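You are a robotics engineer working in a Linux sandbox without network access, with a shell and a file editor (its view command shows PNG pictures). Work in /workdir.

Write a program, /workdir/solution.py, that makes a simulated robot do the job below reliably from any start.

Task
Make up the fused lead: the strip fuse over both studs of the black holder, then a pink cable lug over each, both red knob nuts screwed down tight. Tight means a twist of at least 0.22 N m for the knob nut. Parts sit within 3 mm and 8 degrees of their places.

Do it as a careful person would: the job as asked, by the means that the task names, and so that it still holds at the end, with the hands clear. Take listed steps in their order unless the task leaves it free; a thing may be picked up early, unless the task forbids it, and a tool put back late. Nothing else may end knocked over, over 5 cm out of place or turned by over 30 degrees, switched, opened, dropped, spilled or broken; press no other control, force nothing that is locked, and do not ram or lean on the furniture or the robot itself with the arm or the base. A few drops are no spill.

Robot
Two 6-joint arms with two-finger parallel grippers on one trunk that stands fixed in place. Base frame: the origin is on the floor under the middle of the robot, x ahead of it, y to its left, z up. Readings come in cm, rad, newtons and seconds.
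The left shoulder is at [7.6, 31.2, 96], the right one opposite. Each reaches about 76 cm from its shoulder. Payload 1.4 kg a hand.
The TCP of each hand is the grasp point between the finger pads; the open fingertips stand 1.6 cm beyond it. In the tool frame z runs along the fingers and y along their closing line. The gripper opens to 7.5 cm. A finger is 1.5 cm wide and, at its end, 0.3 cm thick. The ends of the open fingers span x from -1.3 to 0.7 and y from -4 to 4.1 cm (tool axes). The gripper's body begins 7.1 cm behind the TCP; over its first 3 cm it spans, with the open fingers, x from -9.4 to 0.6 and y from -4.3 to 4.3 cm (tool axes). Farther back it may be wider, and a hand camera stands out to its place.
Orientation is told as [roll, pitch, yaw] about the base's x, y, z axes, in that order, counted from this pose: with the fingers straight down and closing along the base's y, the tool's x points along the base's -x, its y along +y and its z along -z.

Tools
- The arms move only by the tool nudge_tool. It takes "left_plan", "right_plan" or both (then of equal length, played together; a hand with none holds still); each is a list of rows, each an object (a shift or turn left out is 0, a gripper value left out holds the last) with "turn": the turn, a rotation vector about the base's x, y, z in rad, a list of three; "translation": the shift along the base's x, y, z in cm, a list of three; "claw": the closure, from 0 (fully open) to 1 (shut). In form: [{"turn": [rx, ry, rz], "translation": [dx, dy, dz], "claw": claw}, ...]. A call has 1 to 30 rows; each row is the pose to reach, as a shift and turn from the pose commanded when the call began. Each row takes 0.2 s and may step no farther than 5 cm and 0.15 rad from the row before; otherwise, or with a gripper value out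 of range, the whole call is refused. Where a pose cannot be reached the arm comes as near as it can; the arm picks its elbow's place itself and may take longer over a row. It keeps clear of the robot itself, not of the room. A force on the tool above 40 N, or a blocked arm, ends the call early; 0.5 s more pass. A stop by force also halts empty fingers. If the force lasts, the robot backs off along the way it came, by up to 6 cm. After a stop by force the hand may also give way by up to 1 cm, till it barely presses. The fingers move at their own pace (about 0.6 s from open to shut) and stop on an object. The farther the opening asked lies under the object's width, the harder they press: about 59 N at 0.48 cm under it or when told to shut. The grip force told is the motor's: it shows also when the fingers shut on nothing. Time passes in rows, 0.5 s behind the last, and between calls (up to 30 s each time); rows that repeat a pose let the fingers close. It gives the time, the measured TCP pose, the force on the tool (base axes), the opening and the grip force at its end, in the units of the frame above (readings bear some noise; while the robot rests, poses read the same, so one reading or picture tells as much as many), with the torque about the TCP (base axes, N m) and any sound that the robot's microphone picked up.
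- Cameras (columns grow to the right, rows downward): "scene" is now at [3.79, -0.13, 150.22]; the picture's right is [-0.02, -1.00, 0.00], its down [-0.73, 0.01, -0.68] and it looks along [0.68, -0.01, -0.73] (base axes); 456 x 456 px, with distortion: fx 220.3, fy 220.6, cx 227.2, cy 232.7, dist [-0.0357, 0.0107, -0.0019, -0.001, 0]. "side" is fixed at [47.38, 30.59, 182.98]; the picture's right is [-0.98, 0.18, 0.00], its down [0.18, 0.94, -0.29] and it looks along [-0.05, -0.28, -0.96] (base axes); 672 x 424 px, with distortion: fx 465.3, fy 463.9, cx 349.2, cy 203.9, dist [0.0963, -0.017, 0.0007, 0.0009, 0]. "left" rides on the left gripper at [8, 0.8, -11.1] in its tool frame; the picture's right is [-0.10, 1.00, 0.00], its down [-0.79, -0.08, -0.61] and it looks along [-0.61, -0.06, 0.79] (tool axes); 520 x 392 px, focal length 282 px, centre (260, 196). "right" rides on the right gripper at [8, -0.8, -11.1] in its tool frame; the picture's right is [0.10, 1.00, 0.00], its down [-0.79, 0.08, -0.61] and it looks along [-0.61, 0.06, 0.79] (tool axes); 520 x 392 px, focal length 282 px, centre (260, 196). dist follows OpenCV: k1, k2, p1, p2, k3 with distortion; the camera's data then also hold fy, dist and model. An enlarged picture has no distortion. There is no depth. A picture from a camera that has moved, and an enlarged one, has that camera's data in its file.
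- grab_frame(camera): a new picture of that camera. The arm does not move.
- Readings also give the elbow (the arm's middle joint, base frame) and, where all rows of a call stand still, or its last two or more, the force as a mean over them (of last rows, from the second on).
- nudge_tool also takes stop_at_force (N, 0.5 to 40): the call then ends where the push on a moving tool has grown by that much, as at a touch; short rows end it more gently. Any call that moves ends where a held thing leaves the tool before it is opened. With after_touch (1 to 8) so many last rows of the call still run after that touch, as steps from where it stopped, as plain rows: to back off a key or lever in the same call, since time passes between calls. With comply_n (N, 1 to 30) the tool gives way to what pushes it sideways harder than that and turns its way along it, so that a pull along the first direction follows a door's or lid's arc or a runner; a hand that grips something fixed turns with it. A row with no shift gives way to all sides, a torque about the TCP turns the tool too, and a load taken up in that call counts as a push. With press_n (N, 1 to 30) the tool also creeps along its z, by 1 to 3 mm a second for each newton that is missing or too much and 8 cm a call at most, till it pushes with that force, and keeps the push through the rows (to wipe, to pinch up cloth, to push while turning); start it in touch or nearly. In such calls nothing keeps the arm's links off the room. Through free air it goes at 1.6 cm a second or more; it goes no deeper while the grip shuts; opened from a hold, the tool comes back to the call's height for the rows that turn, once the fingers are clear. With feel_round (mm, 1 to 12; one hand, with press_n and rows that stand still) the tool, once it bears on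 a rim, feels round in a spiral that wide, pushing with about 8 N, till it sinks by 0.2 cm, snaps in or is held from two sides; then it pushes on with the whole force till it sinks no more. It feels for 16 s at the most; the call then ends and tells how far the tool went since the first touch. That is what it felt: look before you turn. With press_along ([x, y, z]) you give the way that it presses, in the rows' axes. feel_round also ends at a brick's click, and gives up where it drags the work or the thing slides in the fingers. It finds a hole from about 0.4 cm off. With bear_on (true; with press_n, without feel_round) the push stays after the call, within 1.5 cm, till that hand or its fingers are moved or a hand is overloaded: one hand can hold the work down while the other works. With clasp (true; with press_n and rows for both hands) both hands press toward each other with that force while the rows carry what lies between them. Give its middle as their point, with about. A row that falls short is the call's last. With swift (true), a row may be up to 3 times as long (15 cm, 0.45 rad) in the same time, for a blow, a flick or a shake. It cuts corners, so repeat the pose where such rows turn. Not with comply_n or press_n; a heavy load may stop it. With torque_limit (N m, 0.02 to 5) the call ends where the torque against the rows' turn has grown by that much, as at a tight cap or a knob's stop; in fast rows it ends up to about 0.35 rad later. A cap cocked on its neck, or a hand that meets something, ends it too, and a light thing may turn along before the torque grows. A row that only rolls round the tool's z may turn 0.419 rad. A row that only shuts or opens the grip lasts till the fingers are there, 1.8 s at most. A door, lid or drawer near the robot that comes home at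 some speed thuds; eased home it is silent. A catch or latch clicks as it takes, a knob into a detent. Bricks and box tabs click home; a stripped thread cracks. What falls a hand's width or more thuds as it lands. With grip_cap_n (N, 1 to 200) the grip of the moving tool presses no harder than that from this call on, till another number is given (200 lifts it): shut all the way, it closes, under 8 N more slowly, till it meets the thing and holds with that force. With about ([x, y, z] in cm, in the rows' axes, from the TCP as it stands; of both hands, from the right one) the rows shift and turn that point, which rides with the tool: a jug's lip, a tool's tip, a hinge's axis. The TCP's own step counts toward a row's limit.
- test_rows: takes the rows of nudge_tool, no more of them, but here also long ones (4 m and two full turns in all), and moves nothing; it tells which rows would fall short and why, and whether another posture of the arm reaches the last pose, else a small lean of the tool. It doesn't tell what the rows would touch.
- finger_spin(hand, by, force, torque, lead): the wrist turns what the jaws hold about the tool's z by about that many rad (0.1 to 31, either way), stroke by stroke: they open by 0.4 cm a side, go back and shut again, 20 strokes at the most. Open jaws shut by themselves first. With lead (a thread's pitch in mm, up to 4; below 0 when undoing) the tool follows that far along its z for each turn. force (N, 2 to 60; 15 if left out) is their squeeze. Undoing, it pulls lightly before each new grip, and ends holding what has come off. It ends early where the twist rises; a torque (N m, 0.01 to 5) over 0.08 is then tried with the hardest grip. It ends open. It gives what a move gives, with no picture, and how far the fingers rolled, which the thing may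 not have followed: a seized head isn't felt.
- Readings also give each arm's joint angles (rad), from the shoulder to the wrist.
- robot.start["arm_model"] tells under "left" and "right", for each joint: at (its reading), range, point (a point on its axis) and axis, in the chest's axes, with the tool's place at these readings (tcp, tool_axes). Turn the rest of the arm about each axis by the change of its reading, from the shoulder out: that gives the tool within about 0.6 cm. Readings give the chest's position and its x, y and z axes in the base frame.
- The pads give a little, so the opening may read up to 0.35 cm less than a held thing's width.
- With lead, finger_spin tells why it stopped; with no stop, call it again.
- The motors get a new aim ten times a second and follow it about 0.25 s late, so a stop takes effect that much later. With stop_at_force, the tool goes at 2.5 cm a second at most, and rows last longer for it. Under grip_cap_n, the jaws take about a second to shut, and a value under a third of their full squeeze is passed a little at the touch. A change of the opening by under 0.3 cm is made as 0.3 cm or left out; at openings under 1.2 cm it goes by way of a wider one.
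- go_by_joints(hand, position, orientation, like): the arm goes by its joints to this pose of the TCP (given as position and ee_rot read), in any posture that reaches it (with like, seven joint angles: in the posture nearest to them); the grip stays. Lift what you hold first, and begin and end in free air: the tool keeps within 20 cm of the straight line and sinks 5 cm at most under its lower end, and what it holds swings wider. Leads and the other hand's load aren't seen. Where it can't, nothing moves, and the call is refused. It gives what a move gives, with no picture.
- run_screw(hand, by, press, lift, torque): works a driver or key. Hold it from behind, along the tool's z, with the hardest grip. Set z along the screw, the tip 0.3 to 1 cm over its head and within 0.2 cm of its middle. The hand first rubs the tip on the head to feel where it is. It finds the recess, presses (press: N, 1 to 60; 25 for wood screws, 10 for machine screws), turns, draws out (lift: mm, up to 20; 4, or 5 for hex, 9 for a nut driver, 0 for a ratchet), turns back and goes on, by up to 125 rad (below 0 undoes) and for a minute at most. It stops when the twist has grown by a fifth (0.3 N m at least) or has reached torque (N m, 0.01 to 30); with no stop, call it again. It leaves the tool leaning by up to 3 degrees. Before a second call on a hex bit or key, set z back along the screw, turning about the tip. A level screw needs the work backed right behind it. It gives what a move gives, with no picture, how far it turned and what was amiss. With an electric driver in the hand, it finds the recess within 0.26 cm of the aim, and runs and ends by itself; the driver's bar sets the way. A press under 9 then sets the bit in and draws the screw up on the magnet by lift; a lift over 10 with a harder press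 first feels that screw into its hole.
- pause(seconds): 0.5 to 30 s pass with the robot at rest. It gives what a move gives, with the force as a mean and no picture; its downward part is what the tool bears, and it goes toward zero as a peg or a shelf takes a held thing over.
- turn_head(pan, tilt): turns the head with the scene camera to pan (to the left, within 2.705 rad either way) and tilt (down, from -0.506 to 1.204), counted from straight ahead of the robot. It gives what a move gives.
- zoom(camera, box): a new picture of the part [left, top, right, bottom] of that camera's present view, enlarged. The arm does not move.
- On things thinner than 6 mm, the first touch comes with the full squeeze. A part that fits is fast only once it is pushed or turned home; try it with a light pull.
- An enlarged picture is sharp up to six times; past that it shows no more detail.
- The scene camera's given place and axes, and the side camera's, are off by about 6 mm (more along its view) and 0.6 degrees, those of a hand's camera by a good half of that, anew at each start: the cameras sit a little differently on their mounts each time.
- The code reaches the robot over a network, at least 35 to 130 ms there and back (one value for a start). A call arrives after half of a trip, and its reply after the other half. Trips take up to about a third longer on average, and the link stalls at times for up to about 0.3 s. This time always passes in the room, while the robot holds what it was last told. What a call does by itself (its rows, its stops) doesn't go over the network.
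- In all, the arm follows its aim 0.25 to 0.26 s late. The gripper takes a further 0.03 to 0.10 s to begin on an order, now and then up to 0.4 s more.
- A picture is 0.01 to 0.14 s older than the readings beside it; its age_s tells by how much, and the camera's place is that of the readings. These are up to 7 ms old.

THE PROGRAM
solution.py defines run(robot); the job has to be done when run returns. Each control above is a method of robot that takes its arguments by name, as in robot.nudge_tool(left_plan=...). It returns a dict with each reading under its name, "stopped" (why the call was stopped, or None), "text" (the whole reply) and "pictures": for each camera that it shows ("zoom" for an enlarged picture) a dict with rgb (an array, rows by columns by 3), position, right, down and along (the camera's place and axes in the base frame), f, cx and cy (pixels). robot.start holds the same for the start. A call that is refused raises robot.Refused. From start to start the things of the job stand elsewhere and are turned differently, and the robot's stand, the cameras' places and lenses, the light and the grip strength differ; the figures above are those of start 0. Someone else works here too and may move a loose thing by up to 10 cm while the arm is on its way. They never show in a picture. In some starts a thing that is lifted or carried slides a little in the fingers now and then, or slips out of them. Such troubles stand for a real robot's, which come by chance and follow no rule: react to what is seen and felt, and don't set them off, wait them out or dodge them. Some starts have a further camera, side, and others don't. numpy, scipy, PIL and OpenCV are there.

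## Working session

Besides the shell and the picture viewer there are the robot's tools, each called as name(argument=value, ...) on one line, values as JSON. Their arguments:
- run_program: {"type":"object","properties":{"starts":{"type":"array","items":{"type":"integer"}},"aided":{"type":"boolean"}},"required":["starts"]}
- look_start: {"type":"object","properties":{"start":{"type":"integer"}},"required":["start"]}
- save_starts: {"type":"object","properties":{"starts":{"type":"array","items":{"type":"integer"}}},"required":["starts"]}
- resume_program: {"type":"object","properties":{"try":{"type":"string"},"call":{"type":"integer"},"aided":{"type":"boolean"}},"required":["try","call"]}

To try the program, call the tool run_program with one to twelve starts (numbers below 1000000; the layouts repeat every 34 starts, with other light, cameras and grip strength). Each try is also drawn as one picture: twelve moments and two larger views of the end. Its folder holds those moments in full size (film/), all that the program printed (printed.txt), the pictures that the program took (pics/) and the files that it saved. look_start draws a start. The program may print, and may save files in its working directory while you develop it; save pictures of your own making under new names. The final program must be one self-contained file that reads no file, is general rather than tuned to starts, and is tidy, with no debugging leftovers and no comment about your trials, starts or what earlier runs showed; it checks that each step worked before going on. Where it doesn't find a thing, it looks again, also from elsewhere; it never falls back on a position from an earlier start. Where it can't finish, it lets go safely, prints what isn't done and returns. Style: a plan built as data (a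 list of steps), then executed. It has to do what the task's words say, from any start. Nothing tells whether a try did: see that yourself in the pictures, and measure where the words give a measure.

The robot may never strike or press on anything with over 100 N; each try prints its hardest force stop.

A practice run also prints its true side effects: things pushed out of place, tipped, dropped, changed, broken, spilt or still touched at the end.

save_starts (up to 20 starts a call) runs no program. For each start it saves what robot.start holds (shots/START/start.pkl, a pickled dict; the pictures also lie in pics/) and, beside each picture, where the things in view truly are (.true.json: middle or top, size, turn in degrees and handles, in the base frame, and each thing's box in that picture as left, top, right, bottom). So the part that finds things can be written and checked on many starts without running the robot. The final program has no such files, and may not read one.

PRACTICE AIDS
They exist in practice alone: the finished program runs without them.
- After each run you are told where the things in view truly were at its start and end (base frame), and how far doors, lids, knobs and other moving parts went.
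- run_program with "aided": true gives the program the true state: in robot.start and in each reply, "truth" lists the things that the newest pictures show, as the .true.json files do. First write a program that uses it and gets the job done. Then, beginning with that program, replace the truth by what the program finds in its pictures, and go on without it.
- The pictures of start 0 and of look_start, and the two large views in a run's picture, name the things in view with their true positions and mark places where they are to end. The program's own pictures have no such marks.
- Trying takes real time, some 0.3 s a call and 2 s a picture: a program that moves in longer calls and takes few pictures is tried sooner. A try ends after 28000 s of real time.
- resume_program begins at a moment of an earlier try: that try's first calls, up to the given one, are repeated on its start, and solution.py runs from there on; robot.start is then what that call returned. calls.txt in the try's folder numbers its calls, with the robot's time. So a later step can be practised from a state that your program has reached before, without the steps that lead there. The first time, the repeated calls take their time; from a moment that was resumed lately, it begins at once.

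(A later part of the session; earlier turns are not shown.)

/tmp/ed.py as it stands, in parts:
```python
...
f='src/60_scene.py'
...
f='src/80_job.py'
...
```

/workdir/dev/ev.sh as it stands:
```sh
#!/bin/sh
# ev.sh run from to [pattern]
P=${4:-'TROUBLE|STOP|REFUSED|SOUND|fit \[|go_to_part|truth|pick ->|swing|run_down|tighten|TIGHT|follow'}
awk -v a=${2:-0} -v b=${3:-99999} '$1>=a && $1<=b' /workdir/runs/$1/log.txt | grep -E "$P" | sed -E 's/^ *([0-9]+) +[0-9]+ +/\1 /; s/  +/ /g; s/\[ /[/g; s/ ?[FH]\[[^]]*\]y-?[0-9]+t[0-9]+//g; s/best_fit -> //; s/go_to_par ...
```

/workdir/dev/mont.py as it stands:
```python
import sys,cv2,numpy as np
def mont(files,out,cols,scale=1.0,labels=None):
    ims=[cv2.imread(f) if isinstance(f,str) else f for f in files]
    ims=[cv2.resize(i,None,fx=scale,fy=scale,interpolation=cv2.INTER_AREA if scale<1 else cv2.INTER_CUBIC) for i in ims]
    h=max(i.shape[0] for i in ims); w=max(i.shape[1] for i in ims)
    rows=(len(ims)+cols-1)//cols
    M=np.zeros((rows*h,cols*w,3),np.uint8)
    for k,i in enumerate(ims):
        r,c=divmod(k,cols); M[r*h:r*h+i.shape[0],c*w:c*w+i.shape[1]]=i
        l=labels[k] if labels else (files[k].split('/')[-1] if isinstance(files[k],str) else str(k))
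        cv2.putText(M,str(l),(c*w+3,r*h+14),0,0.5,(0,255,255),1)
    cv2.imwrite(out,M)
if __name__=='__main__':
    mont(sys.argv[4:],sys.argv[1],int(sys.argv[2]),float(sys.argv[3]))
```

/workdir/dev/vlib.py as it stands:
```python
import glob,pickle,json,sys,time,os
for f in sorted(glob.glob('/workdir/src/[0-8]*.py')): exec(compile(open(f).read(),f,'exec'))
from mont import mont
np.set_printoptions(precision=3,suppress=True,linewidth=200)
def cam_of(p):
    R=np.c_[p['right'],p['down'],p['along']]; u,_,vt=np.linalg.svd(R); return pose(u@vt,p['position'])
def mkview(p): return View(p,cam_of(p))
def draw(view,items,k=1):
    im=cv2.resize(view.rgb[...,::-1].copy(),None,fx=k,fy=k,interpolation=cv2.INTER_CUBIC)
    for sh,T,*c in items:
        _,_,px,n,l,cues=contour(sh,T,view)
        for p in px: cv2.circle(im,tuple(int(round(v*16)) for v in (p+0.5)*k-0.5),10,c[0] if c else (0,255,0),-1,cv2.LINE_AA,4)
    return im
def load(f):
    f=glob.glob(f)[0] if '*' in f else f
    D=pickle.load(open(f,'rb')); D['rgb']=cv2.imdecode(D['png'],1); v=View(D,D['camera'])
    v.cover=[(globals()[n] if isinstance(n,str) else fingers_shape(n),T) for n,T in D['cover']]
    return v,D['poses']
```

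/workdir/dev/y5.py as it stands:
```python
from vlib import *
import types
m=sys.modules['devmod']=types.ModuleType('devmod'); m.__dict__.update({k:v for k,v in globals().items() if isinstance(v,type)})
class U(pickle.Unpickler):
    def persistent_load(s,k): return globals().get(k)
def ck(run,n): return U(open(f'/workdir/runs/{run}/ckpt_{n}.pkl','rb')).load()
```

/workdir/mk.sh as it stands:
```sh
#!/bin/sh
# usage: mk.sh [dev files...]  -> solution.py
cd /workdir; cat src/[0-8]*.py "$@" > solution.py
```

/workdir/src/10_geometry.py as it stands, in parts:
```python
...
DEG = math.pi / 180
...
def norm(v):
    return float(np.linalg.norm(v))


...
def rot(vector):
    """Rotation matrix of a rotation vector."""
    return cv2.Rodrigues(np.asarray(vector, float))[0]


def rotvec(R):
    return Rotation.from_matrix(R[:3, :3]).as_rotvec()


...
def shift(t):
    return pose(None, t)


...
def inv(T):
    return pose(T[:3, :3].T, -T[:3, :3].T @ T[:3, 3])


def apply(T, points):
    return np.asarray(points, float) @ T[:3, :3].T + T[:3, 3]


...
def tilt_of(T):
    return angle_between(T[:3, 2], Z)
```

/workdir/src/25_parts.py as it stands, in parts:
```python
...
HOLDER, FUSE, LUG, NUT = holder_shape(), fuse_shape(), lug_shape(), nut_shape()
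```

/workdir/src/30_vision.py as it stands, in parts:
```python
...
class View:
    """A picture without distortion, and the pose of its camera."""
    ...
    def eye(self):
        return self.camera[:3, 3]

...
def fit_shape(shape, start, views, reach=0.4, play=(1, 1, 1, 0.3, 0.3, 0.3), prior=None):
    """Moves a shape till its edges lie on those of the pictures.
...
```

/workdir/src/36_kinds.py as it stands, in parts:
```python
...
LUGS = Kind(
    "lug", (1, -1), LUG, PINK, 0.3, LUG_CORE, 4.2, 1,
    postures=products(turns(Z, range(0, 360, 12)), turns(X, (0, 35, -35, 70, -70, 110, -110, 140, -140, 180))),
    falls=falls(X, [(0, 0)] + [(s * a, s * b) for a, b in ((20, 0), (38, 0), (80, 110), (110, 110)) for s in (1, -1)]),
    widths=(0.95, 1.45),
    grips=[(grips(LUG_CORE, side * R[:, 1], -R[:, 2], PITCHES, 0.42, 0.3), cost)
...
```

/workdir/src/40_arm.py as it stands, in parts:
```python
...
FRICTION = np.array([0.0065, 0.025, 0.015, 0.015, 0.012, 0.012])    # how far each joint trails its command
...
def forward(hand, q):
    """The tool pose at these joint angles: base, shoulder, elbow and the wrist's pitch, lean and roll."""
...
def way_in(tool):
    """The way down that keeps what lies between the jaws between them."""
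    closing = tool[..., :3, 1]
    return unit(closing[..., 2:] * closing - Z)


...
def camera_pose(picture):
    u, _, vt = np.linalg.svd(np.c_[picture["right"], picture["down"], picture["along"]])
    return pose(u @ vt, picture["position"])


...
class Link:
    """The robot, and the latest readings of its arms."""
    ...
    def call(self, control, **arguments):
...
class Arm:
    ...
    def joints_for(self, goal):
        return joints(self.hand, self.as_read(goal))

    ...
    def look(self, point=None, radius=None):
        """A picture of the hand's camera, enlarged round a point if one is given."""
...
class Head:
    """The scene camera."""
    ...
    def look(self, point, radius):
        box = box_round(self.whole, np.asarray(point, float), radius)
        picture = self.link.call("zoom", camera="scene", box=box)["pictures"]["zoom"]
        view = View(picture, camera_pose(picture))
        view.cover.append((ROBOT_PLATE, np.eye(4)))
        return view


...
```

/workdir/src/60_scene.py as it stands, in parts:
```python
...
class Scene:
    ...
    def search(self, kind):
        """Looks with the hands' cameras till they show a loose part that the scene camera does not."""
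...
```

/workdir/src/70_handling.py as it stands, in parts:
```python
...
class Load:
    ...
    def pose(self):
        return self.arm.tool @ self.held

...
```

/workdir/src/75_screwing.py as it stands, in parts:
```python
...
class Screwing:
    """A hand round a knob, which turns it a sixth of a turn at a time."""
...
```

resume_program(try="033_start144", call=408, aided=true)

```text
start 144: the program ran to its end; ended at 837 s after 4 calls; force stops 0; side effects: fh cable1 is still touched; picture: runs/034_start144/film.png
truly, at the start (base frame, cm): strip fuse middle [44.5, -17.0, 80.9], turned -90.0 degrees; crimped ring lug middle [25.1, 2.8, 80.1], turned 29.0 degrees; crimped ring lug middle [50.2, 24.1, 80.0], turned 150.0 degrees; knob nut middle [36.9, 26.9, 80.6], turned 136.0 degrees; knob nut middle [30.6, 18.7, 80.6], turned 52.0 degrees; short power cable middle [40.6, 29.5, 79.9]; fused lead pallet middle [37.0, 2.0, 79.1], turned -90.0 degrees; short power cable middle [30.7, 10.6, 79.9]; strip fuse holder middle [42.5, 2.0, 81.3], turned -90.0 degrees; direction switch middle [61.1, 24.1, 82.6], slid to 0.0 (shut 0.0, open 0.9); torque ring middle [60.0, 33.8, 80.2], turned to -0.0 degrees (shut -60.0, open 60.0); screwdriver bit middle [59.5, 37.9, 80.2], turned to -0.0 degrees (shut 0.0, open 360.0); electric screwdriver middle [61.5, 23.8, 80.2], turned -83.0 degrees; screwdriver trigger middle [63.1, 28.7, 80.2], turned to -0.0 degrees (shut 0.0, open 6.0); air screwdriver bit middle [65.5, 35.1, 78.8], turned to -0.0 degrees (shut 0.0, open 360.0)
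truly, at the end (base frame, cm): strip fuse middle [42.1, 1.9, 82.4], turned -90.0 degrees; crimped ring lug middle [42.9, 6.6, 82.9], turned 63.0 degrees; crimped ring lug middle [40.8, -2.1, 82.6], turned -138.0 degrees; knob nut middle [42.1, 5.0, 83.6], turned -151.0 degrees; knob nut middle [42.0, -1.1, 84.3], turned -80.0 degrees; short power cable middle [47.9, 15.9, 81.3]; strip fuse holder middle [42.3, 2.0, 81.6], turned -90.0 degrees; fused lead pallet middle [37.0, 2.0, 79.1], turned -90.0 degrees; electric screwdriver middle [61.5, 23.8, 80.2], turned -83.0 degrees; short power cable middle [32.7, -9.4, 80.8]; small panel lug middle [73.0, 25.9, 78.2], turned -171.0 degrees; wired front panel middle [78.6, 10.5, 79.6], turned -77.0 degrees; screwdriver cord middle [68.6, -16.8, 78.5]; air screwdriver middle [75.3, 35.5, 78.8], turned 2.0 degrees; black panel lead middle [82.2, 20.5, 78.7]; air screwdriver lever middle [76.9, 35.6, 80.2], turned to -0.0 degrees (shut 0.0, open 6.0)
truly, parts that move: direction switch slides from 0 (shut) to 9 (open) mm: 0 at the start, 0 to 0 on the way, 0 at the end; torque ring turns from -60 (shut) to 60 (open) degrees: -0 at the start, -0 to -0 on the way, -0 at the end; screwdriver bit turns from 0 (shut) to 360 (open) degrees: -0 at the start, -0 to -0 on the way, -0 at the end; screwdriver trigger turns from 0 (shut) to 6 (open) degrees: -0 at the start, -0 to -0 on the way, -0 at the end; air screwdriver bit turns from 0 (shut) to 360 (open) degrees: -0 at the start, -0 to -0 on the way, -0 at the end; air screwdriver lever turns from 0 (shut) to 6 (open) degrees: -0 at the start, -0 to -0 on the way, -0 at the end
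```

View /tmp/m1.png

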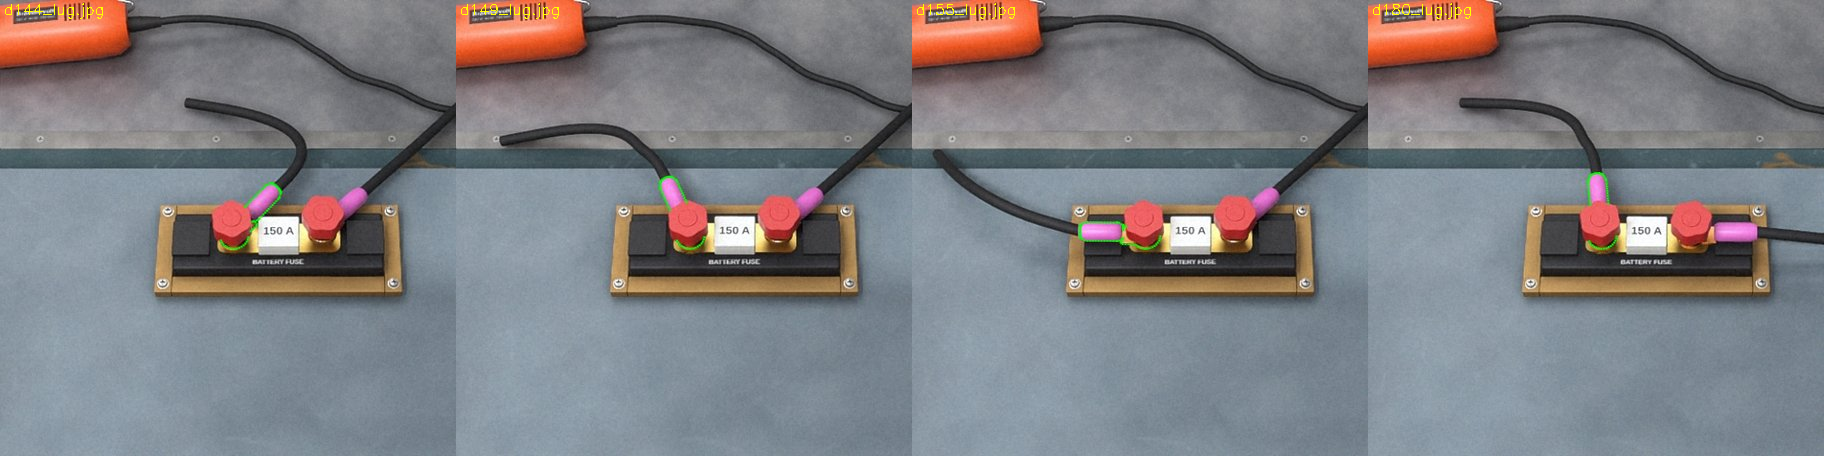

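```bash
cd /workdir && cat > dev/z3.py <<'E'
from y5 import *
seen={}
for d in sorted(glob.glob('/workdir/runs/0[23][139]_start*'),reverse=True):
    run=d.split('/')[-1]; L=int(run.split('start')[1])%34
    if L in seen or run[:3] not in('029','031','033'): continue
    ns=sorted(int(f.split('_')[-1][:-4]) for f in glob.glob(d+'/ckpt_*'))
    try: job=ck(run,ns[1])
    except Exception as e: print(run,e); continue
    seen[L]=' | '.join(f"{apply(inv(p.pose),p.cable[-1]).round(1)} t{tilt_of(p.pose)/DEG:.0f}" for p in job.scene.loose if p.kind is LUGS)
for L in sorted(seen): print(L,seen[L])
E
cd dev; python3 z3.py; cd ..; for r in 140 151; do n=$(grep 'do not go round the knob' runs/033_start$r/log.txt | head -1 | awk '{print $1}'); W=170 dev/ev.sh 033_start$r $((n-14)) $n '.' | grep -v CKPT; done
```

```text
029_start1076 list index out of range
029_start1066 list index out of range
0 
1 [16.6 -9.5 -0.3] t4 | [18.7  0.6 -1.1] t2
2 [20.6  0.4  0.2] t3 | [20.4  1.7  1.3] t8
3 [20.4 -0.8 -0.8] t2
4 [20.5 -0.1  0.4] t2 | [20.3  1.6  0.8] t1
5 [21.3  0.2 -1.7] t33
6 [20.6 -0.3  0.3] t4 | [20.2 -3.7  4.2] t5
7 [20.6  0.1  1.4] t3 | [19.7  0.3  0.3] t1
8 [20.4  0.7  0.7] t3 | [13.1 10.7  0.2] t3
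9 [20.3 -0.2 -2.3] t4 | [20.5  0.2  0.9] t1
10 [  6.4 -13.9  -0.4] t6 | [20.4  0.7  1.1] t3
11 [20.5 -0.2  0.9] t2 | [20.4  0.3  1.2] t5
13 [20.5  0.5 -0.3] t2 | [20.4 -1.2  1.4] t1
14 [20.  -0.2 -1.1] t3 | [20.4 -1.7  1.1] t126
15 [20.5 -0.1  0.3] t1 | [20.4 -1.4  0.6] t1
16 [20.4  0.6  3.5] t2 | [20.6  0.3  0.2] t2
17 [20.4  0.9  2.2] t16 | [20.5  0.3 -0.9] t2
18 [20.5  0.9 -0.1] t3 | [ 8.3 12.   0. ] t4
19 
20 [20.2 -0.4 -0.1] t2
21 [21.3 -1.  -0.6] t1 | [20.6  0.5 -0.9] t0
23 [20.4  0.1 -1.3] t2 | [20.5 -0.   0.8] t1
24 [20.4  0.3  1.1] t2 | [20.4 -0.4 -0. ] t2
25 
26 [20.6  0.3 -1. ] t3 | [20.6  0.2  0.7] t1
27 [  4.6 -10.7   0.1] t1 | [20.3 -1.8 -0.5] t3
28 [20.9 -0.7  0.6] t1 | [20.4 -2.2  1.1] t6
29 [20.4 -1.9  1.8] t4 | [20.6 -0.5  1.1] t6
32 
33 [21.8 -0.3 -0.8] t120
385 d112 lug [48.0 -1.1 80.7] y-146 t41 tr0.7 ERR[0.5 -0.0 -1.0] true y-141 t14
385 truth L[47.5,6.8,82.5]y91t0 L[46.0,-2.1,82.4]y-141t14 N[47.5,-1.0,84.1]y66t0 N[47.5,5.1,83.4]y127t0
385 survey -> loose [] seated [('fuse', 0), ('lug', 1), ('lug', -1), ('nut', 1), ('nut', -1)]
385 choose_grip -> right [47.6 -1.7 85.2] lean20 side0 x60cam
385 __enter__ 
388 find_holder -> d113 m0.5 shown62 d[-0.2 0.2 0.0] [-2.5 1.0 -0.4]
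392 settle -> right miss [0.0 -0.0 -0.0] 0.2
393 d114 nut [47.9 -1.9 82.7 ] y66 t2 tr0.7 ERR[0.1 -0.7 -0.2 ] true y66 t0
397 settle -> right miss [0.4 -0.4 0.5] 1.4
399 settle -> right miss [-0.2 -0.0 0.0] 0.4
399 reach_for -> short 0.52
399 TROUBLE in __enter__ : the fingers do not go round the knob
399 clear_hands []
477 d140 lug [45.9 -1.6 82.2] y-155 t7 tr0.7 ERR[-0.2 0.0 0.2] true y-154 t11
477 truth L[47.5,6.9,82.5]y91t0 L[45.8,-1.8,82.4]y-154t11 N[47.5,-1.0,84.1]y66t0 N[47.5,5.1,83.4]y5t0
477 survey -> loose [] seated [('fuse', 0), ('lug', 1), ('lug', -1), ('nut', 1), ('nut', -1)]
477 choose_grip -> right [45.9 -2.0 85.2] lean20 side0 x60cam
477 __enter__ 
480 find_holder -> d141 m0.5 shown53 d[-0.1 0.3 -0. ] [-2.1 0.6 -0.4]
484 settle -> right miss [0.1 0.2 0.2] 0.5
485 d142 nut [46.3 -2.3 82.7] y6 t1 tr0.7 ERR[0.1 -0.7 -0.1] true y66 t0
489 settle -> right miss [-0.3 0.5 0.8] 1.2
491 settle -> right miss [-0.0 -0.0 -0.1] 0.3
491 reach_for -> short 0.89
491 TROUBLE in __enter__ : the fingers do not go round the knob
491 clear_hands []
```

```bash
cd /workdir && python3 dev/mont.py /tmp/m1.png 4 0.85 runs/033_start140/d113_holder.jpg runs/033_start140/d114_nut.jpg runs/033_start151/d141_holder.jpg runs/033_start151/d142_nut.jpg;  W=170 dev/ev.sh 033_start140 400 425 'choose|find_h|settle|reach_for| nut '; W=170 dev/ev.sh 033_start151 492 520 'choose|find_h|settle|reach_for| nut '
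```

```text
407 d115 nut [47.8 4.7 81.9] y6 t0 tr0.8 ERR[0. -0.0 -0.2] true y127 t0
408 d117 nut [47.8 -1.3 82.7] y5 t0 tr0.8 ERR[-0. 0.0 -0.1] true y66 t0
410 choose_grip -> left [47.3 -1.6 85.2] lean24 side0 x30cam
413 find_holder -> d121 m0.5 shown73 d[0.0 -0.1 -0.0] [-1.2 -0.1 0.0]
417 settle -> left miss [-0.0 -0.0 -0.0] 0.2
418 d122 nut [47.6 -1.6 83.0] y66 t0 tr0.8 ERR[-0.2 -0.2 0.1] true y66 t0
422 settle -> left miss [0.0 0.1 0.0] 0.4
422 reach_for -> short 0.02
499 d143 nut [46.2 4.4 82.0] y5 t0 tr0.8 ERR[0.0 -0.0 -0.1] true y5 t0
500 d145 nut [46.2 -1.6 82.8] y5 t0 tr0.8 ERR[-0.0 -0.0 -0.0] true y66 t0
502 choose_grip -> left [45.7 -1.9 85.2] lean24 side0 x30cam
505 find_holder -> d149 m0.4 shown71 d[-0.2 -0.1 -0.0] [0.3 -0.4 0.4]
505 find_holder -> d150 m0.4 shown71 d[-0.2 -0.1 -0.0] [0.3 -0.4 0.4]
509 settle -> left miss [-0.0 0.0 -0.0] 0.6
510 d151 nut [46.1 -1.8 82.9] y6 t0 tr0.8 ERR[-0.1 -0.2 0.0] true y66 t0
514 settle -> left miss [-0.0 0.1 -0.1] 0.4
514 reach_for -> short -0.17
```

View /tmp/m1.png

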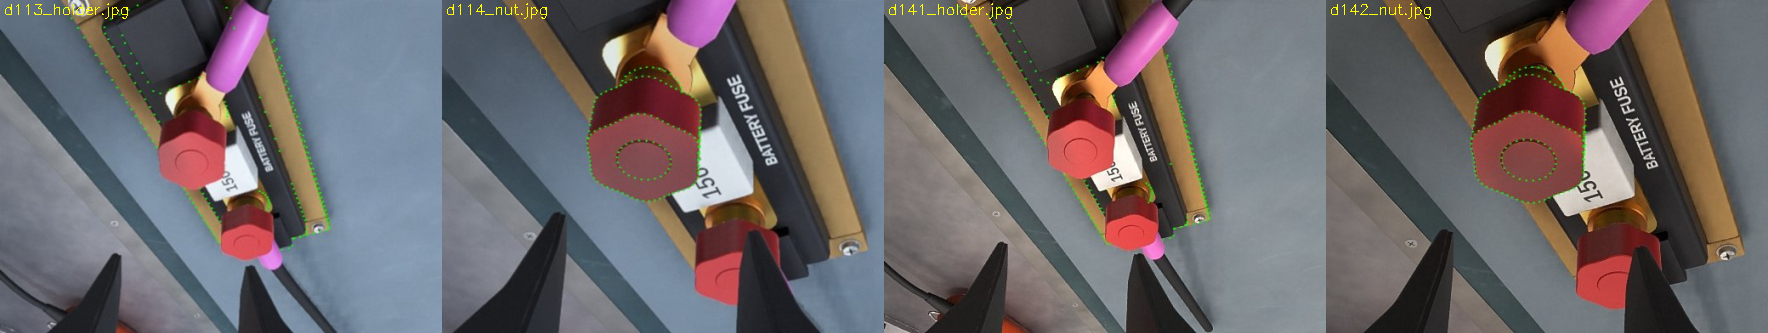

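```bash
cd /workdir && cat > dev/peek.py <<'E'

def run(robot):
    link=Link(robot); head=Head(link)
    picture = link.call("grab_frame", camera="scene")["pictures"]["scene"]; head.whole = View(picture, camera_pose(picture))
    cv2.imwrite('a.jpg',head.look((46,-2,84),8).rgb[...,::-1])
    cv2.imwrite('b.jpg',robot.grab_frame(camera='right')['pictures']['right']['rgb'][...,::-1])
    print([robot.start['right_'+k] for k in ('position','ee_rot','joint angles','finger_gap')])
E
./mk.sh dev/peek.py; sed -n '483,492p' runs/033_start151/calls.txt | cut -c1-300
```

```text
483 913.6 s nudge_tool
484 915.8 s nudge_tool
485 915.9 s zoom
486 917.3 s nudge_tool
487 919.4 s nudge_tool
488 920.6 s nudge_tool
489 922.7 s nudge_tool
490 923.9 s nudge_tool
491 926.0 s nudge_tool
492 926.8 s go_by_joints
```

resume_program(try="033_start151", call=487, aided=true)

```text
start 151: the program ran to its end; ended at 920 s after 3 calls; force stops 0; side effects: fh knob1 is still touched; picture: runs/035_start151/film.png
truly, at the start (base frame, cm): strip fuse middle [49.5, -17.0, 80.9], turned -90.0 degrees; crimped ring lug middle [35.3, 12.4, 80.0], turned 22.0 degrees; crimped ring lug middle [55.9, 13.3, 80.0], turned -166.0 degrees; knob nut middle [52.4, -9.7, 80.6], turned 75.0 degrees; knob nut middle [39.6, 25.0, 80.6], turned -18.0 degrees; short power cable middle [45.5, 16.5, 79.9]; short power cable middle [45.1, 11.1, 79.9]; fused lead pallet middle [42.0, 2.0, 79.1], turned -90.0 degrees; strip fuse holder middle [47.5, 2.0, 81.3], turned -90.0 degrees; electric screwdriver middle [66.5, 23.8, 80.2], turned -83.0 degrees; torque ring middle [65.0, 33.8, 80.2], turned to -0.0 degrees (shut -60.0, open 60.0)
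truly, at the end (base frame, cm): strip fuse middle [47.5, 2.0, 82.2], turned -89.0 degrees; crimped ring lug middle [47.5, 6.9, 82.5], turned 91.0 degrees; crimped ring lug middle [45.8, -1.8, 82.4], turned -155.0 degrees; knob nut middle [47.5, -1.0, 84.1], turned 66.0 degrees; knob nut middle [47.5, 5.1, 83.4], turned 5.0 degrees; strip fuse holder middle [47.5, 2.0, 81.3], turned -90.0 degrees; fused lead pallet middle [42.0, 2.0, 79.1], turned -90.0 degrees; short power cable middle [35.8, -5.9, 80.7]; short power cable middle [47.1, 17.8, 81.1]; electric screwdriver middle [66.5, 23.8, 80.2], turned -83.0 degrees; direction switch middle [66.1, 24.1, 82.6], slid to 0.0 (shut 0.0, open 0.9); screwdriver cord middle [73.9, -16.9, 78.5]; screwdriver trigger middle [68.1, 28.7, 80.2], turned to -0.0 degrees (shut 0.0, open 6.0); wired front panel middle [83.6, 10.5, 79.6], turned -77.0 degrees; torque ring middle [65.0, 33.8, 80.2], turned to -0.0 degrees (shut -60.0, open 60.0); small panel lug middle [78.0, 25.9, 78.2], turned -171.0 degrees
truly, parts that move: torque ring turns from -60 (shut) to 60 (open) degrees: -0 at the start, -0 to -0 on the way, -0 at the end; screwdriver trigger turns from 0 (shut) to 6 (open) degrees: -0 at the start, -0 to -0 on the way, -0 at the end; screwdriver bit turns from 0 (shut) to 360 (open) degrees: -0 at the start, -0 to -0 on the way, 0 at the end; air screwdriver bit turns from 0 (shut) to 360 (open) degrees: -0 at the start, -0 to -0 on the way, -0 at the end; direction switch slides from 0 (shut) to 9 (open) mm: 0 at the start, 0 to 0 on the way, 0 at the end
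[[47.1, -0.85, 86.91], [-0.031, -0.295, 1.082], [0.621, 0.883, 0.0, 0.99, 0.991, 1.47, -0.443], 3.94]
```

```bash
cd /workdir && python3 dev/mont.py /tmp/m1.png 2 1.3 runs/035_start151/a.jpg runs/035_start151/b.jpg
```

```text
(no output)
```

View /tmp/m1.png

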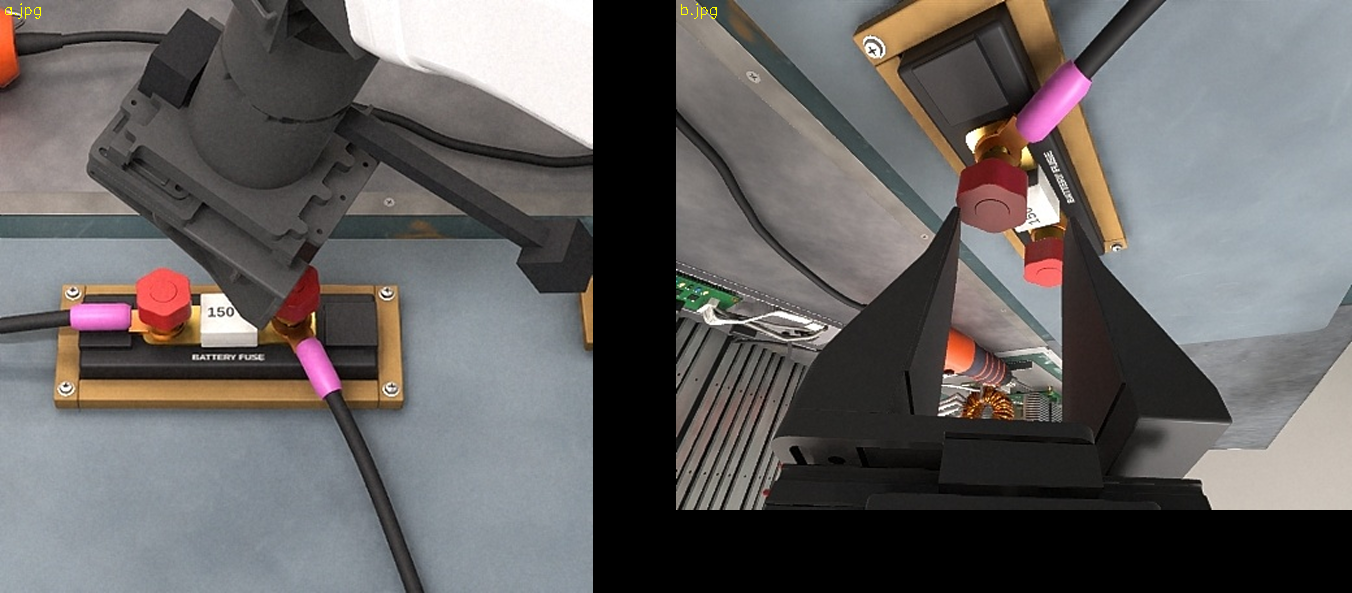

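```bash
cd /workdir && cat > dev/z4.py <<'E'
from y5 import *
job=ck('033_start151',[int(f.split('_')[-1][:-4]) for f in glob.glob('/workdir/runs/033_start151/ckpt_4[67]*')][0]); sc=job.scene
s=Screwing(sc,-1,job.threads[-1]); arm=s.arm; goal=s.tool
way=way_in(goal); wanted=arm.joints_for(goal); r=arm.joints_for(shift(-1.8*way)@goal)-wanted
sides=np.where(np.abs(r)>FRICTION/3,-np.sign(r),-1); ru=-sides*np.maximum(np.abs(r),2.5*FRICTION)
J=np.array([(forward(arm.hand,wanted+1e-4*e)-forward(arm.hand,wanted))[:3,3]/1e-4 for e in np.eye(6)])
print(arm.hand,'nat',r,'\nru',ru,'\nlag',arm.lag,'\nclosing per joint',J@goal[:3,1])
print('extra along closing',(ru-r)*(J@goal[:3,1]))
print('F along closing',sides*FRICTION*(J@goal[:3,1]))
E
cd dev; python3 z4.py; cd ..; grep -h 'reach_for' runs/033_start*/log.txt | awk '{print $NF}' | sort -n | awk '{a[NR]=$1} END{print NR; for(i=NR-24;i<=NR;i++) printf "%s ",a[i]; print ""}'; for r in 151 163; do n=$(grep 'do not go round the cable' runs/033_start$r/log.txt | head -1 | awk '{print $1}'); W=170 dev/ev.sh 033_start$r $((n-14)) $n '.' | grep -v CKPT; done
```

```text
right nat [ 0.    -0.008 -0.057  0.065  0.     0.   ] 
ru [ 0.016 -0.062 -0.057  0.065  0.03   0.03 ] 
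lag [0. 0. 0. 0. 0. 0.] 
closing per joint [45.369  4.319 11.854 10.519 15.1   -4.397]
extra along closing [ 0.737 -0.234  0.     0.     0.453 -0.132]
F along closing [-0.295  0.108  0.178 -0.158 -0.181  0.053]
205
0.12 0.12 0.12 0.13 0.13 0.13 0.14 0.15 0.15 0.15 0.16 0.16 0.16 0.17 0.17 0.18 0.18 0.20 0.21 0.22 0.25 0.52 0.68 0.75 0.89 
411 stroke -> TIGHT gap2.5 tw 0.1 0.1 0.1 0.1 0.4 0.6 n38.0 drift[0.4 0.2 0.3]
411 ease 1
412 turn_knob -> back -0.0 gap2.55
414 straighten [1]
416 d123 nut [46.2 4.4 82.0] y5 t0 tr0.8 ERR[0.0 -0.0 -0.1] true y-53 t0
416 d124 lug [46.2 4.4 81.9 ] y-20 t0 tr0.7 ERR[0.0 -0.0 0.0] true y-19 t0
416 truth L[49.1,4.5,82.5]y-19t0 L[45.8,-1.8,82.4]y-155t11 N[47.5,-1.0,84.1]y66t0 N[47.5,5.1,83.4]y-53t0
416 swing -> 1 -109.3 nut height -0.17
416 swing_lug 112
419 find_holder -> d125 m0.4 shown42 d[0.2 0.2 0.2] [-1.0 1.2 -0.3]
419 find_holder -> d126 m0.4 shown42 d[0.2 0.2 0.2] [-1.0 1.2 -0.3]
423 settle -> left miss [0.2 -0.0 0.6] 0.7
425 settle -> left miss [0.0 0.0 -0.2] 0.3
425 reach_for -> short 0.68
425 TROUBLE in swing_lug : the fingers do not go round the cable
425 clear_hands []
665 settle -> right miss [0.0 -0.1 0.0] 0.2
665 reach_for -> short 0.01
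665 ease 1
667 turn_knob -> back -0.1 gap2.69
669 straighten [-1]
671 d168 nut [52.5 -10.9 82.0] y7 t0 tr0.7 ERR[-0.0 0.0 -0.1] true y-173 t0
671 d169 lug [52.5 -10.9 81.9] y-40 t0 tr0.7 ERR[0.0 -0.0 0.0] true y-39 t1
671 truth L[53.8,-12.1,82.5]y-39t1 L[52.5,-3.3,82.5]y88t0 N[52.5,-5.0,83.4]y85t0 N[52.5,-11.1,83.4]y-173t0
671 swing -> -1 50.3 nut height -0.15
671 swing_lug -53
673 find_holder -> d170 m0.5 shown28 d[0.8 0.1 -1.2] [-0.6 8.0 -1.0]
677 settle -> right miss [-1.1 -0.1 0.5] 0.5
679 settle -> right miss [-1.1 0.1 -0.1] 0.8
679 reach_for -> short 0.75
679 TROUBLE in swing_lug : the fingers do not go round the cable
679 clear_hands []
```

```bash
cd /workdir && cat > dev/z5.py <<'E'
import re,glob,numpy as np,sys
rows=[]
for d in sorted(sum((glob.glob(f'/workdir/runs/{p}_start*') for p in sys.argv[1:]),[])):
    for l in open(d+'/log.txt'):
        m=re.search(r'find_holder -> (d\d+) m([\d.]+) shown(\d+) d\[([^\]]*)\] \[([^\]]*)\]',l)
        if m and int(l[:4])>20:
            r=np.linalg.norm(np.array(m[5].split(),float)); t=np.linalg.norm(np.array(m[4].split(),float)); rows.append((r,t,int(m[3])))
            if r>3.2 or t>1.8: print(d[-12:],l[:4],m[1],m[2],m[3],m[4],'|',m[5])
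print(np.percentile(np.array(rows),[1,5,50,90,95,99],axis=0).round(2).T,len(rows))
E
python3 dev/z5.py 031 033;  python3 dev/mont.py /tmp/m1.png 2 1 runs/033_start163/d170_holder.jpg runs/033_start151/d125_holder.jpg
```

```text
031_start137   97 d032 0.36 60  0.5   0.2  -0.75 | 3.84 1.08 0.01
031_start137  104 d034 0.59 65 -0.08  0.01  0.44 | -3.32 -2.41 -0.61
031_start137  157 d054 0.35 101 -1.9   0.28  0.35 | -7.39  3.89  1.59
031_start137  164 d056 0.53 77 -0.03  0.    0.06 |  5.8  -2.31 -0.47
031_start137  529 d164 0.43 47  0.5   0.24 -1.41 |  4.98 -1.25  0.86
031_start156   97 d032 0.50 106 -0.65  0.14 -0.19 |  1.39  2.76 -1.04
031_start156  279 d088 0.51 95  0.43 -0.25  0.52 | -2.77 -2.61  0.77
031_start164  622 d175 0.63 64  0.2  -0.79  0.12 | -4.19  0.94 -0.08
031_start165  261 d080 0.53 47 -0.76  0.05  0.34 |  0.4   3.23 -0.87
031_start165  301 d097 0.56 62  1.26 -0.12 -0.16 | -0.59 -4.29  0.42
031_start165  365 d123 0.59 52 -0.27  0.27 -0.27 | -0.53  3.29 -0.23
031_start165  395 d143 0.58 61  0.23 -0.28  0.25 |  0.72 -3.14  0.59
033_start144  493 d131 0.47 50 -0.43  0.21  0.66 | 0.67 3.47 0.37
033_start144  493 d132 0.47 50 -0.43  0.21  0.66 | 0.67 3.47 0.37
033_start144  514 d135 0.57 71  1.09  0.13 -0.31 | -0.86 -3.43 -0.46
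033_start144  529 d137 0.48 47 -0.64  0.2   1.01 | 1.66 4.76 0.63
033_start144  550 d140 0.57 76  1.35  0.07 -0.73 | -1.32 -5.31 -0.76
033_start144  565 d142 0.48 49 -0.53  0.19  0.95 | 2.3  4.43 1.19
033_start144  565 d143 0.48 49 -0.53  0.19  0.95 | 2.3  4.43 1.19
033_start144  584 d146 0.58 75  1.18 -0.11 -0.62 | -2.49 -3.93 -1.2 
033_start144  597 d148 0.49 50 -0.44  0.2   0.84 | 3.05 3.33 1.32
033_start144  618 d151 0.57 73  1.17 -0.17 -0.68 | -3.07 -3.16 -1.21
033_start144  633 d153 0.51 46 -0.48  0.23  0.81 | 2.85 3.23 1.05
033_start144  654 d156 0.57 76  1.18 -0.17 -0.65 | -2.85 -3.35 -1.18
033_start144  667 d158 0.48 49 -0.5   0.18  0.86 | 2.91 3.54 1.23
033_start144  667 d159 0.48 49 -0.5   0.18  0.86 | 2.91 3.54 1.23
033_start144  688 d162 0.59 72  1.12 -0.17 -0.68 | -2.96 -3.44 -1.17
033_start144  701 d164 0.47 49 -0.49  0.16  0.83 | 3.38 3.12 1.26
033_start144  701 d165 0.47 49 -0.49  0.16  0.83 | 3.38 3.12 1.26
033_start144  722 d168 0.55 73  1.27 -0.18 -0.63 | -3.23 -3.64 -1.16
033_start163  433 d137 0.20 23  2.06 -0.22  0.69 | -8.76 -0.8  -1.7 
033_start163  433 d138 0.39 29  2.18 -0.59  1.33 | -1.64  2.22 -1.97
033_start163  455 d141 0.37 25 -0.14  0.05  0.42 | -1.57 -2.25 -1.96
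033_start163  455 d142 0.39 24 -2.23  0.56 -0.42 | -1.68 -2.94  1.52
033_start163  481 d146 0.67 31 -0.1   0.71 -0.15 |  3.62 -0.22  0.49
033_start163  673 d170 0.51 28  0.85  0.19 -1.27 | -0.63  8.09 -1.04
033_start163  687 d173 0.32 56 -0.36  1.21  0.62 |  0.71 -4.49  0.8 
033_start163  687 d174 0.34 66 -0.49  1.52  1.   | -5.22 -5.92 -1.5 
033_start163  723 d181 0.66 32 0.54 0.26 0.19 |  0.55 -3.58  0.04
033_start180   86 d033 0.50 74 -0.21 -0.08 -0.02 |  3.83 -1.76 -0.69
[[7.0000e-02 1.1000e-01 5.5000e-01 1.8500e+00 2.7700e+00 5.0700e+00]
 [1.0000e-02 2.0000e-02 1.4000e-01 6.6000e-01 9.2000e-01 1.4800e+00]
 [2.0070e+01 3.4350e+01 6.5000e+01 8.2000e+01 9.1000e+01 1.0286e+02]] 908
```

View /tmp/m1.png

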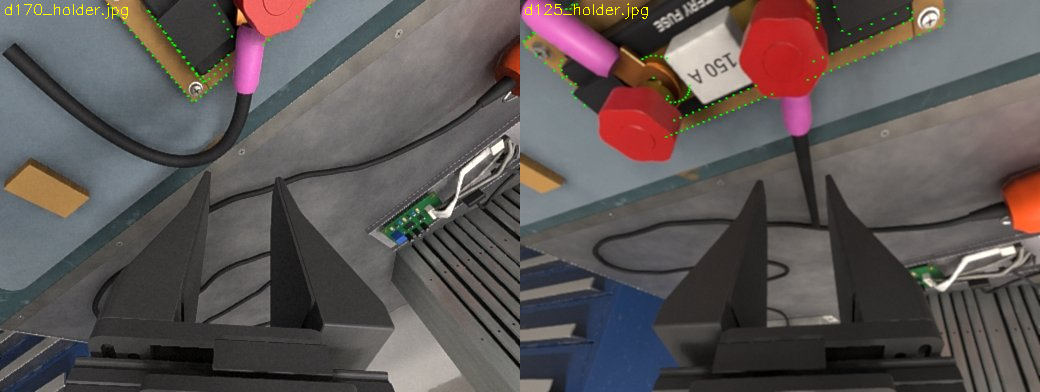

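```bash
cd /workdir && cat > dev/z6.py <<'E'
from vlib import *
import re
want={'033_start140':['d113','d121'],'033_start151':['d141','d125'],'033_start163':['d137','d141','d146','d170','d173','d181'],'033_start144':['d131','d137','d140'],'031_start165':['d080','d097','d123'],'031_start164':['d175'],'031_start137':['d164'],'033_start180':['d033'],'031_start156':['d032','d088']}
for run,ds in want.items():
    d='/workdir/runs/'+run
    for l in open(d+'/log.txt'):
        m=re.search(r'find_holder -> (d\d+) m([\d.]+) shown(\d+) d\[([^\]]*)\] \[([^\]]*)\]',l)
        if m and m[1] in ds:
            v,(T,)=load(f'{d}/{m[1]}_holder.pkl'); G=pose(rot(-np.array(m[5].split(),float)*DEG)@T[:3,:3],T[:3,3]-np.array(m[4].split(),float))
            s=f"{run[-3:]} {m[1]} sh{m[3]}"
            for pr in (0.06,0.005,0.002):
                f=fit_shape(HOLDER,T,[v],0.5,(1,1,1,pr,pr,pr),G)
                s+=f" | m{f.match:.2f} {(f.pose[:3,3]-G[:3,3]).round(1)} r{norm(rotvec(f.pose@inv(G)))/DEG:.1f}"
            print(s)
E
cd dev; python3 z6.py
```

```text
140 d113 sh62 | m0.49 [-0.2  0.2  0.1] r3.0 | m0.47 [-0.2  0.4 -0.1] r1.1 | m0.45 [-0.2  0.5 -0. ] r0.3
140 d121 sh73 | m0.57 [ 0.1 -0.2 -0. ] r1.2 | m0.57 [ 0.1 -0.2 -0. ] r1.0 | m0.55 [ 0.1 -0.2 -0. ] r0.7
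151 d125 sh42 | m0.45 [0.2 0.2 0.3] r1.7 | m0.45 [0.2 0.2 0.3] r0.7 | m0.43 [0.2 0.1 0.3] r0.2
151 d141 sh53 | m0.58 [-0.2  0.4 -0. ] r2.3 | m0.55 [-0.2  0.5 -0.1] r0.9 | m0.54 [-0.2  0.6 -0. ] r0.1
163 d137 sh23 | m0.20 [ 2.1 -0.2  0.7] r8.9 | m0.20 [ 3.9  0.8 -1.2] r0.3 | m0.20 [ 3.9  0.8 -1.2] r0.1
163 d141 sh25 | m0.35 [-0.1  0.1  0.4] r3.6 | m0.29 [-0.1 -0.2  0.5] r0.2 | m0.31 [-0.  -0.2  0.4] r0.0
163 d146 sh31 | m0.67 [-0.1  0.7 -0.1] r3.5 | m0.65 [-0.1  1.  -0. ] r0.4 | m0.64 [-0.1  1.   0. ] r0.1
163 d170 sh28 | m0.51 [ 0.9  0.2 -1.3] r8.2 | m0.50 [ 0.2  0.3 -0.5] r0.2 | m0.49 [ 0.2  0.3 -0.5] r0.0
163 d173 sh56 | m0.36 [-0.4  1.5  0.8] r5.5 | m0.26 [-0.3  1.7  0.3] r0.7 | m0.23 [-0.5  1.1  0.6] r0.1
163 d181 sh32 | m0.66 [0.5 0.3 0.2] r3.6 | m0.60 [0.5 0.1 0.3] r0.4 | m0.58 [0.5 0.  0.4] r0.1
144 d131 sh50 | m0.46 [-0.5  0.3  0.8] r4.6 | m0.49 [-0.1  0.  -0.6] r0.2 | m0.49 [-0.1  0.  -0.5] r0.1
144 d137 sh47 | m0.48 [-0.8  0.2  1.5] r5.9 | m0.51 [-0.2 -0.  -0.5] r0.3 | m0.50 [-0.2 -0.  -0.5] r0.1
144 d140 sh76 | m0.56 [ 1.3  0.1 -0.7] r5.6 | m0.47 [ 1.3  0.1 -0.7] r2.1 | m0.41 [ 1.3  0.  -0.7] r0.3
165 d080 sh47 | m0.53 [-0.8  0.1  0.3] r3.4 | m0.47 [-0.7  0.   0.3] r1.6 | m0.39 [-0.8  0.1  0.3] r0.2
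165 d097 sh62 | m0.54 [ 1.3  0.  -0.2] r4.4 | m0.49 [1.2 0.1 0. ] r0.7 | m0.47 [1.2 0.1 0.1] r0.3
165 d123 sh52 | m0.58 [-0.3  0.3 -0.3] r3.4 | m0.54 [-0.2  0.3 -0.3] r1.1 | m0.50 [-0.2  0.3 -0.2] r0.3
164 d175 sh64 | m0.62 [ 0.2 -0.8  0.1] r4.3 | m0.58 [ 0.2 -1.   0.1] r1.4 | m0.53 [ 0.2 -1.1  0.2] r0.7
137 d164 sh47 | m0.43 [ 0.5  0.2 -1.5] r6.5 | m0.38 [ 0.4  0.  -1. ] r0.4 | m0.38 [ 0.4 -0.  -1. ] r0.1
180 d033 sh74 | m0.48 [-0.2 -0.1 -0. ] r4.1 | m0.47 [-0.2 -0.   0. ] r1.1 | m0.44 [-0.2  0.   0. ] r0.4
156 d032 sh106 | m0.49 [-0.6  0.1 -0.2] r3.2 | m0.50 [-0.6  0.1 -0.2] r1.7 | m0.45 [-0.6  0.2 -0.3] r0.6
156 d088 sh95 | m0.51 [ 0.4 -0.3  0.5] r3.9 | m0.45 [ 0.4 -0.3  0.5] r2.0 | m0.40 [ 0.4 -0.3  0.5] r0.4
```

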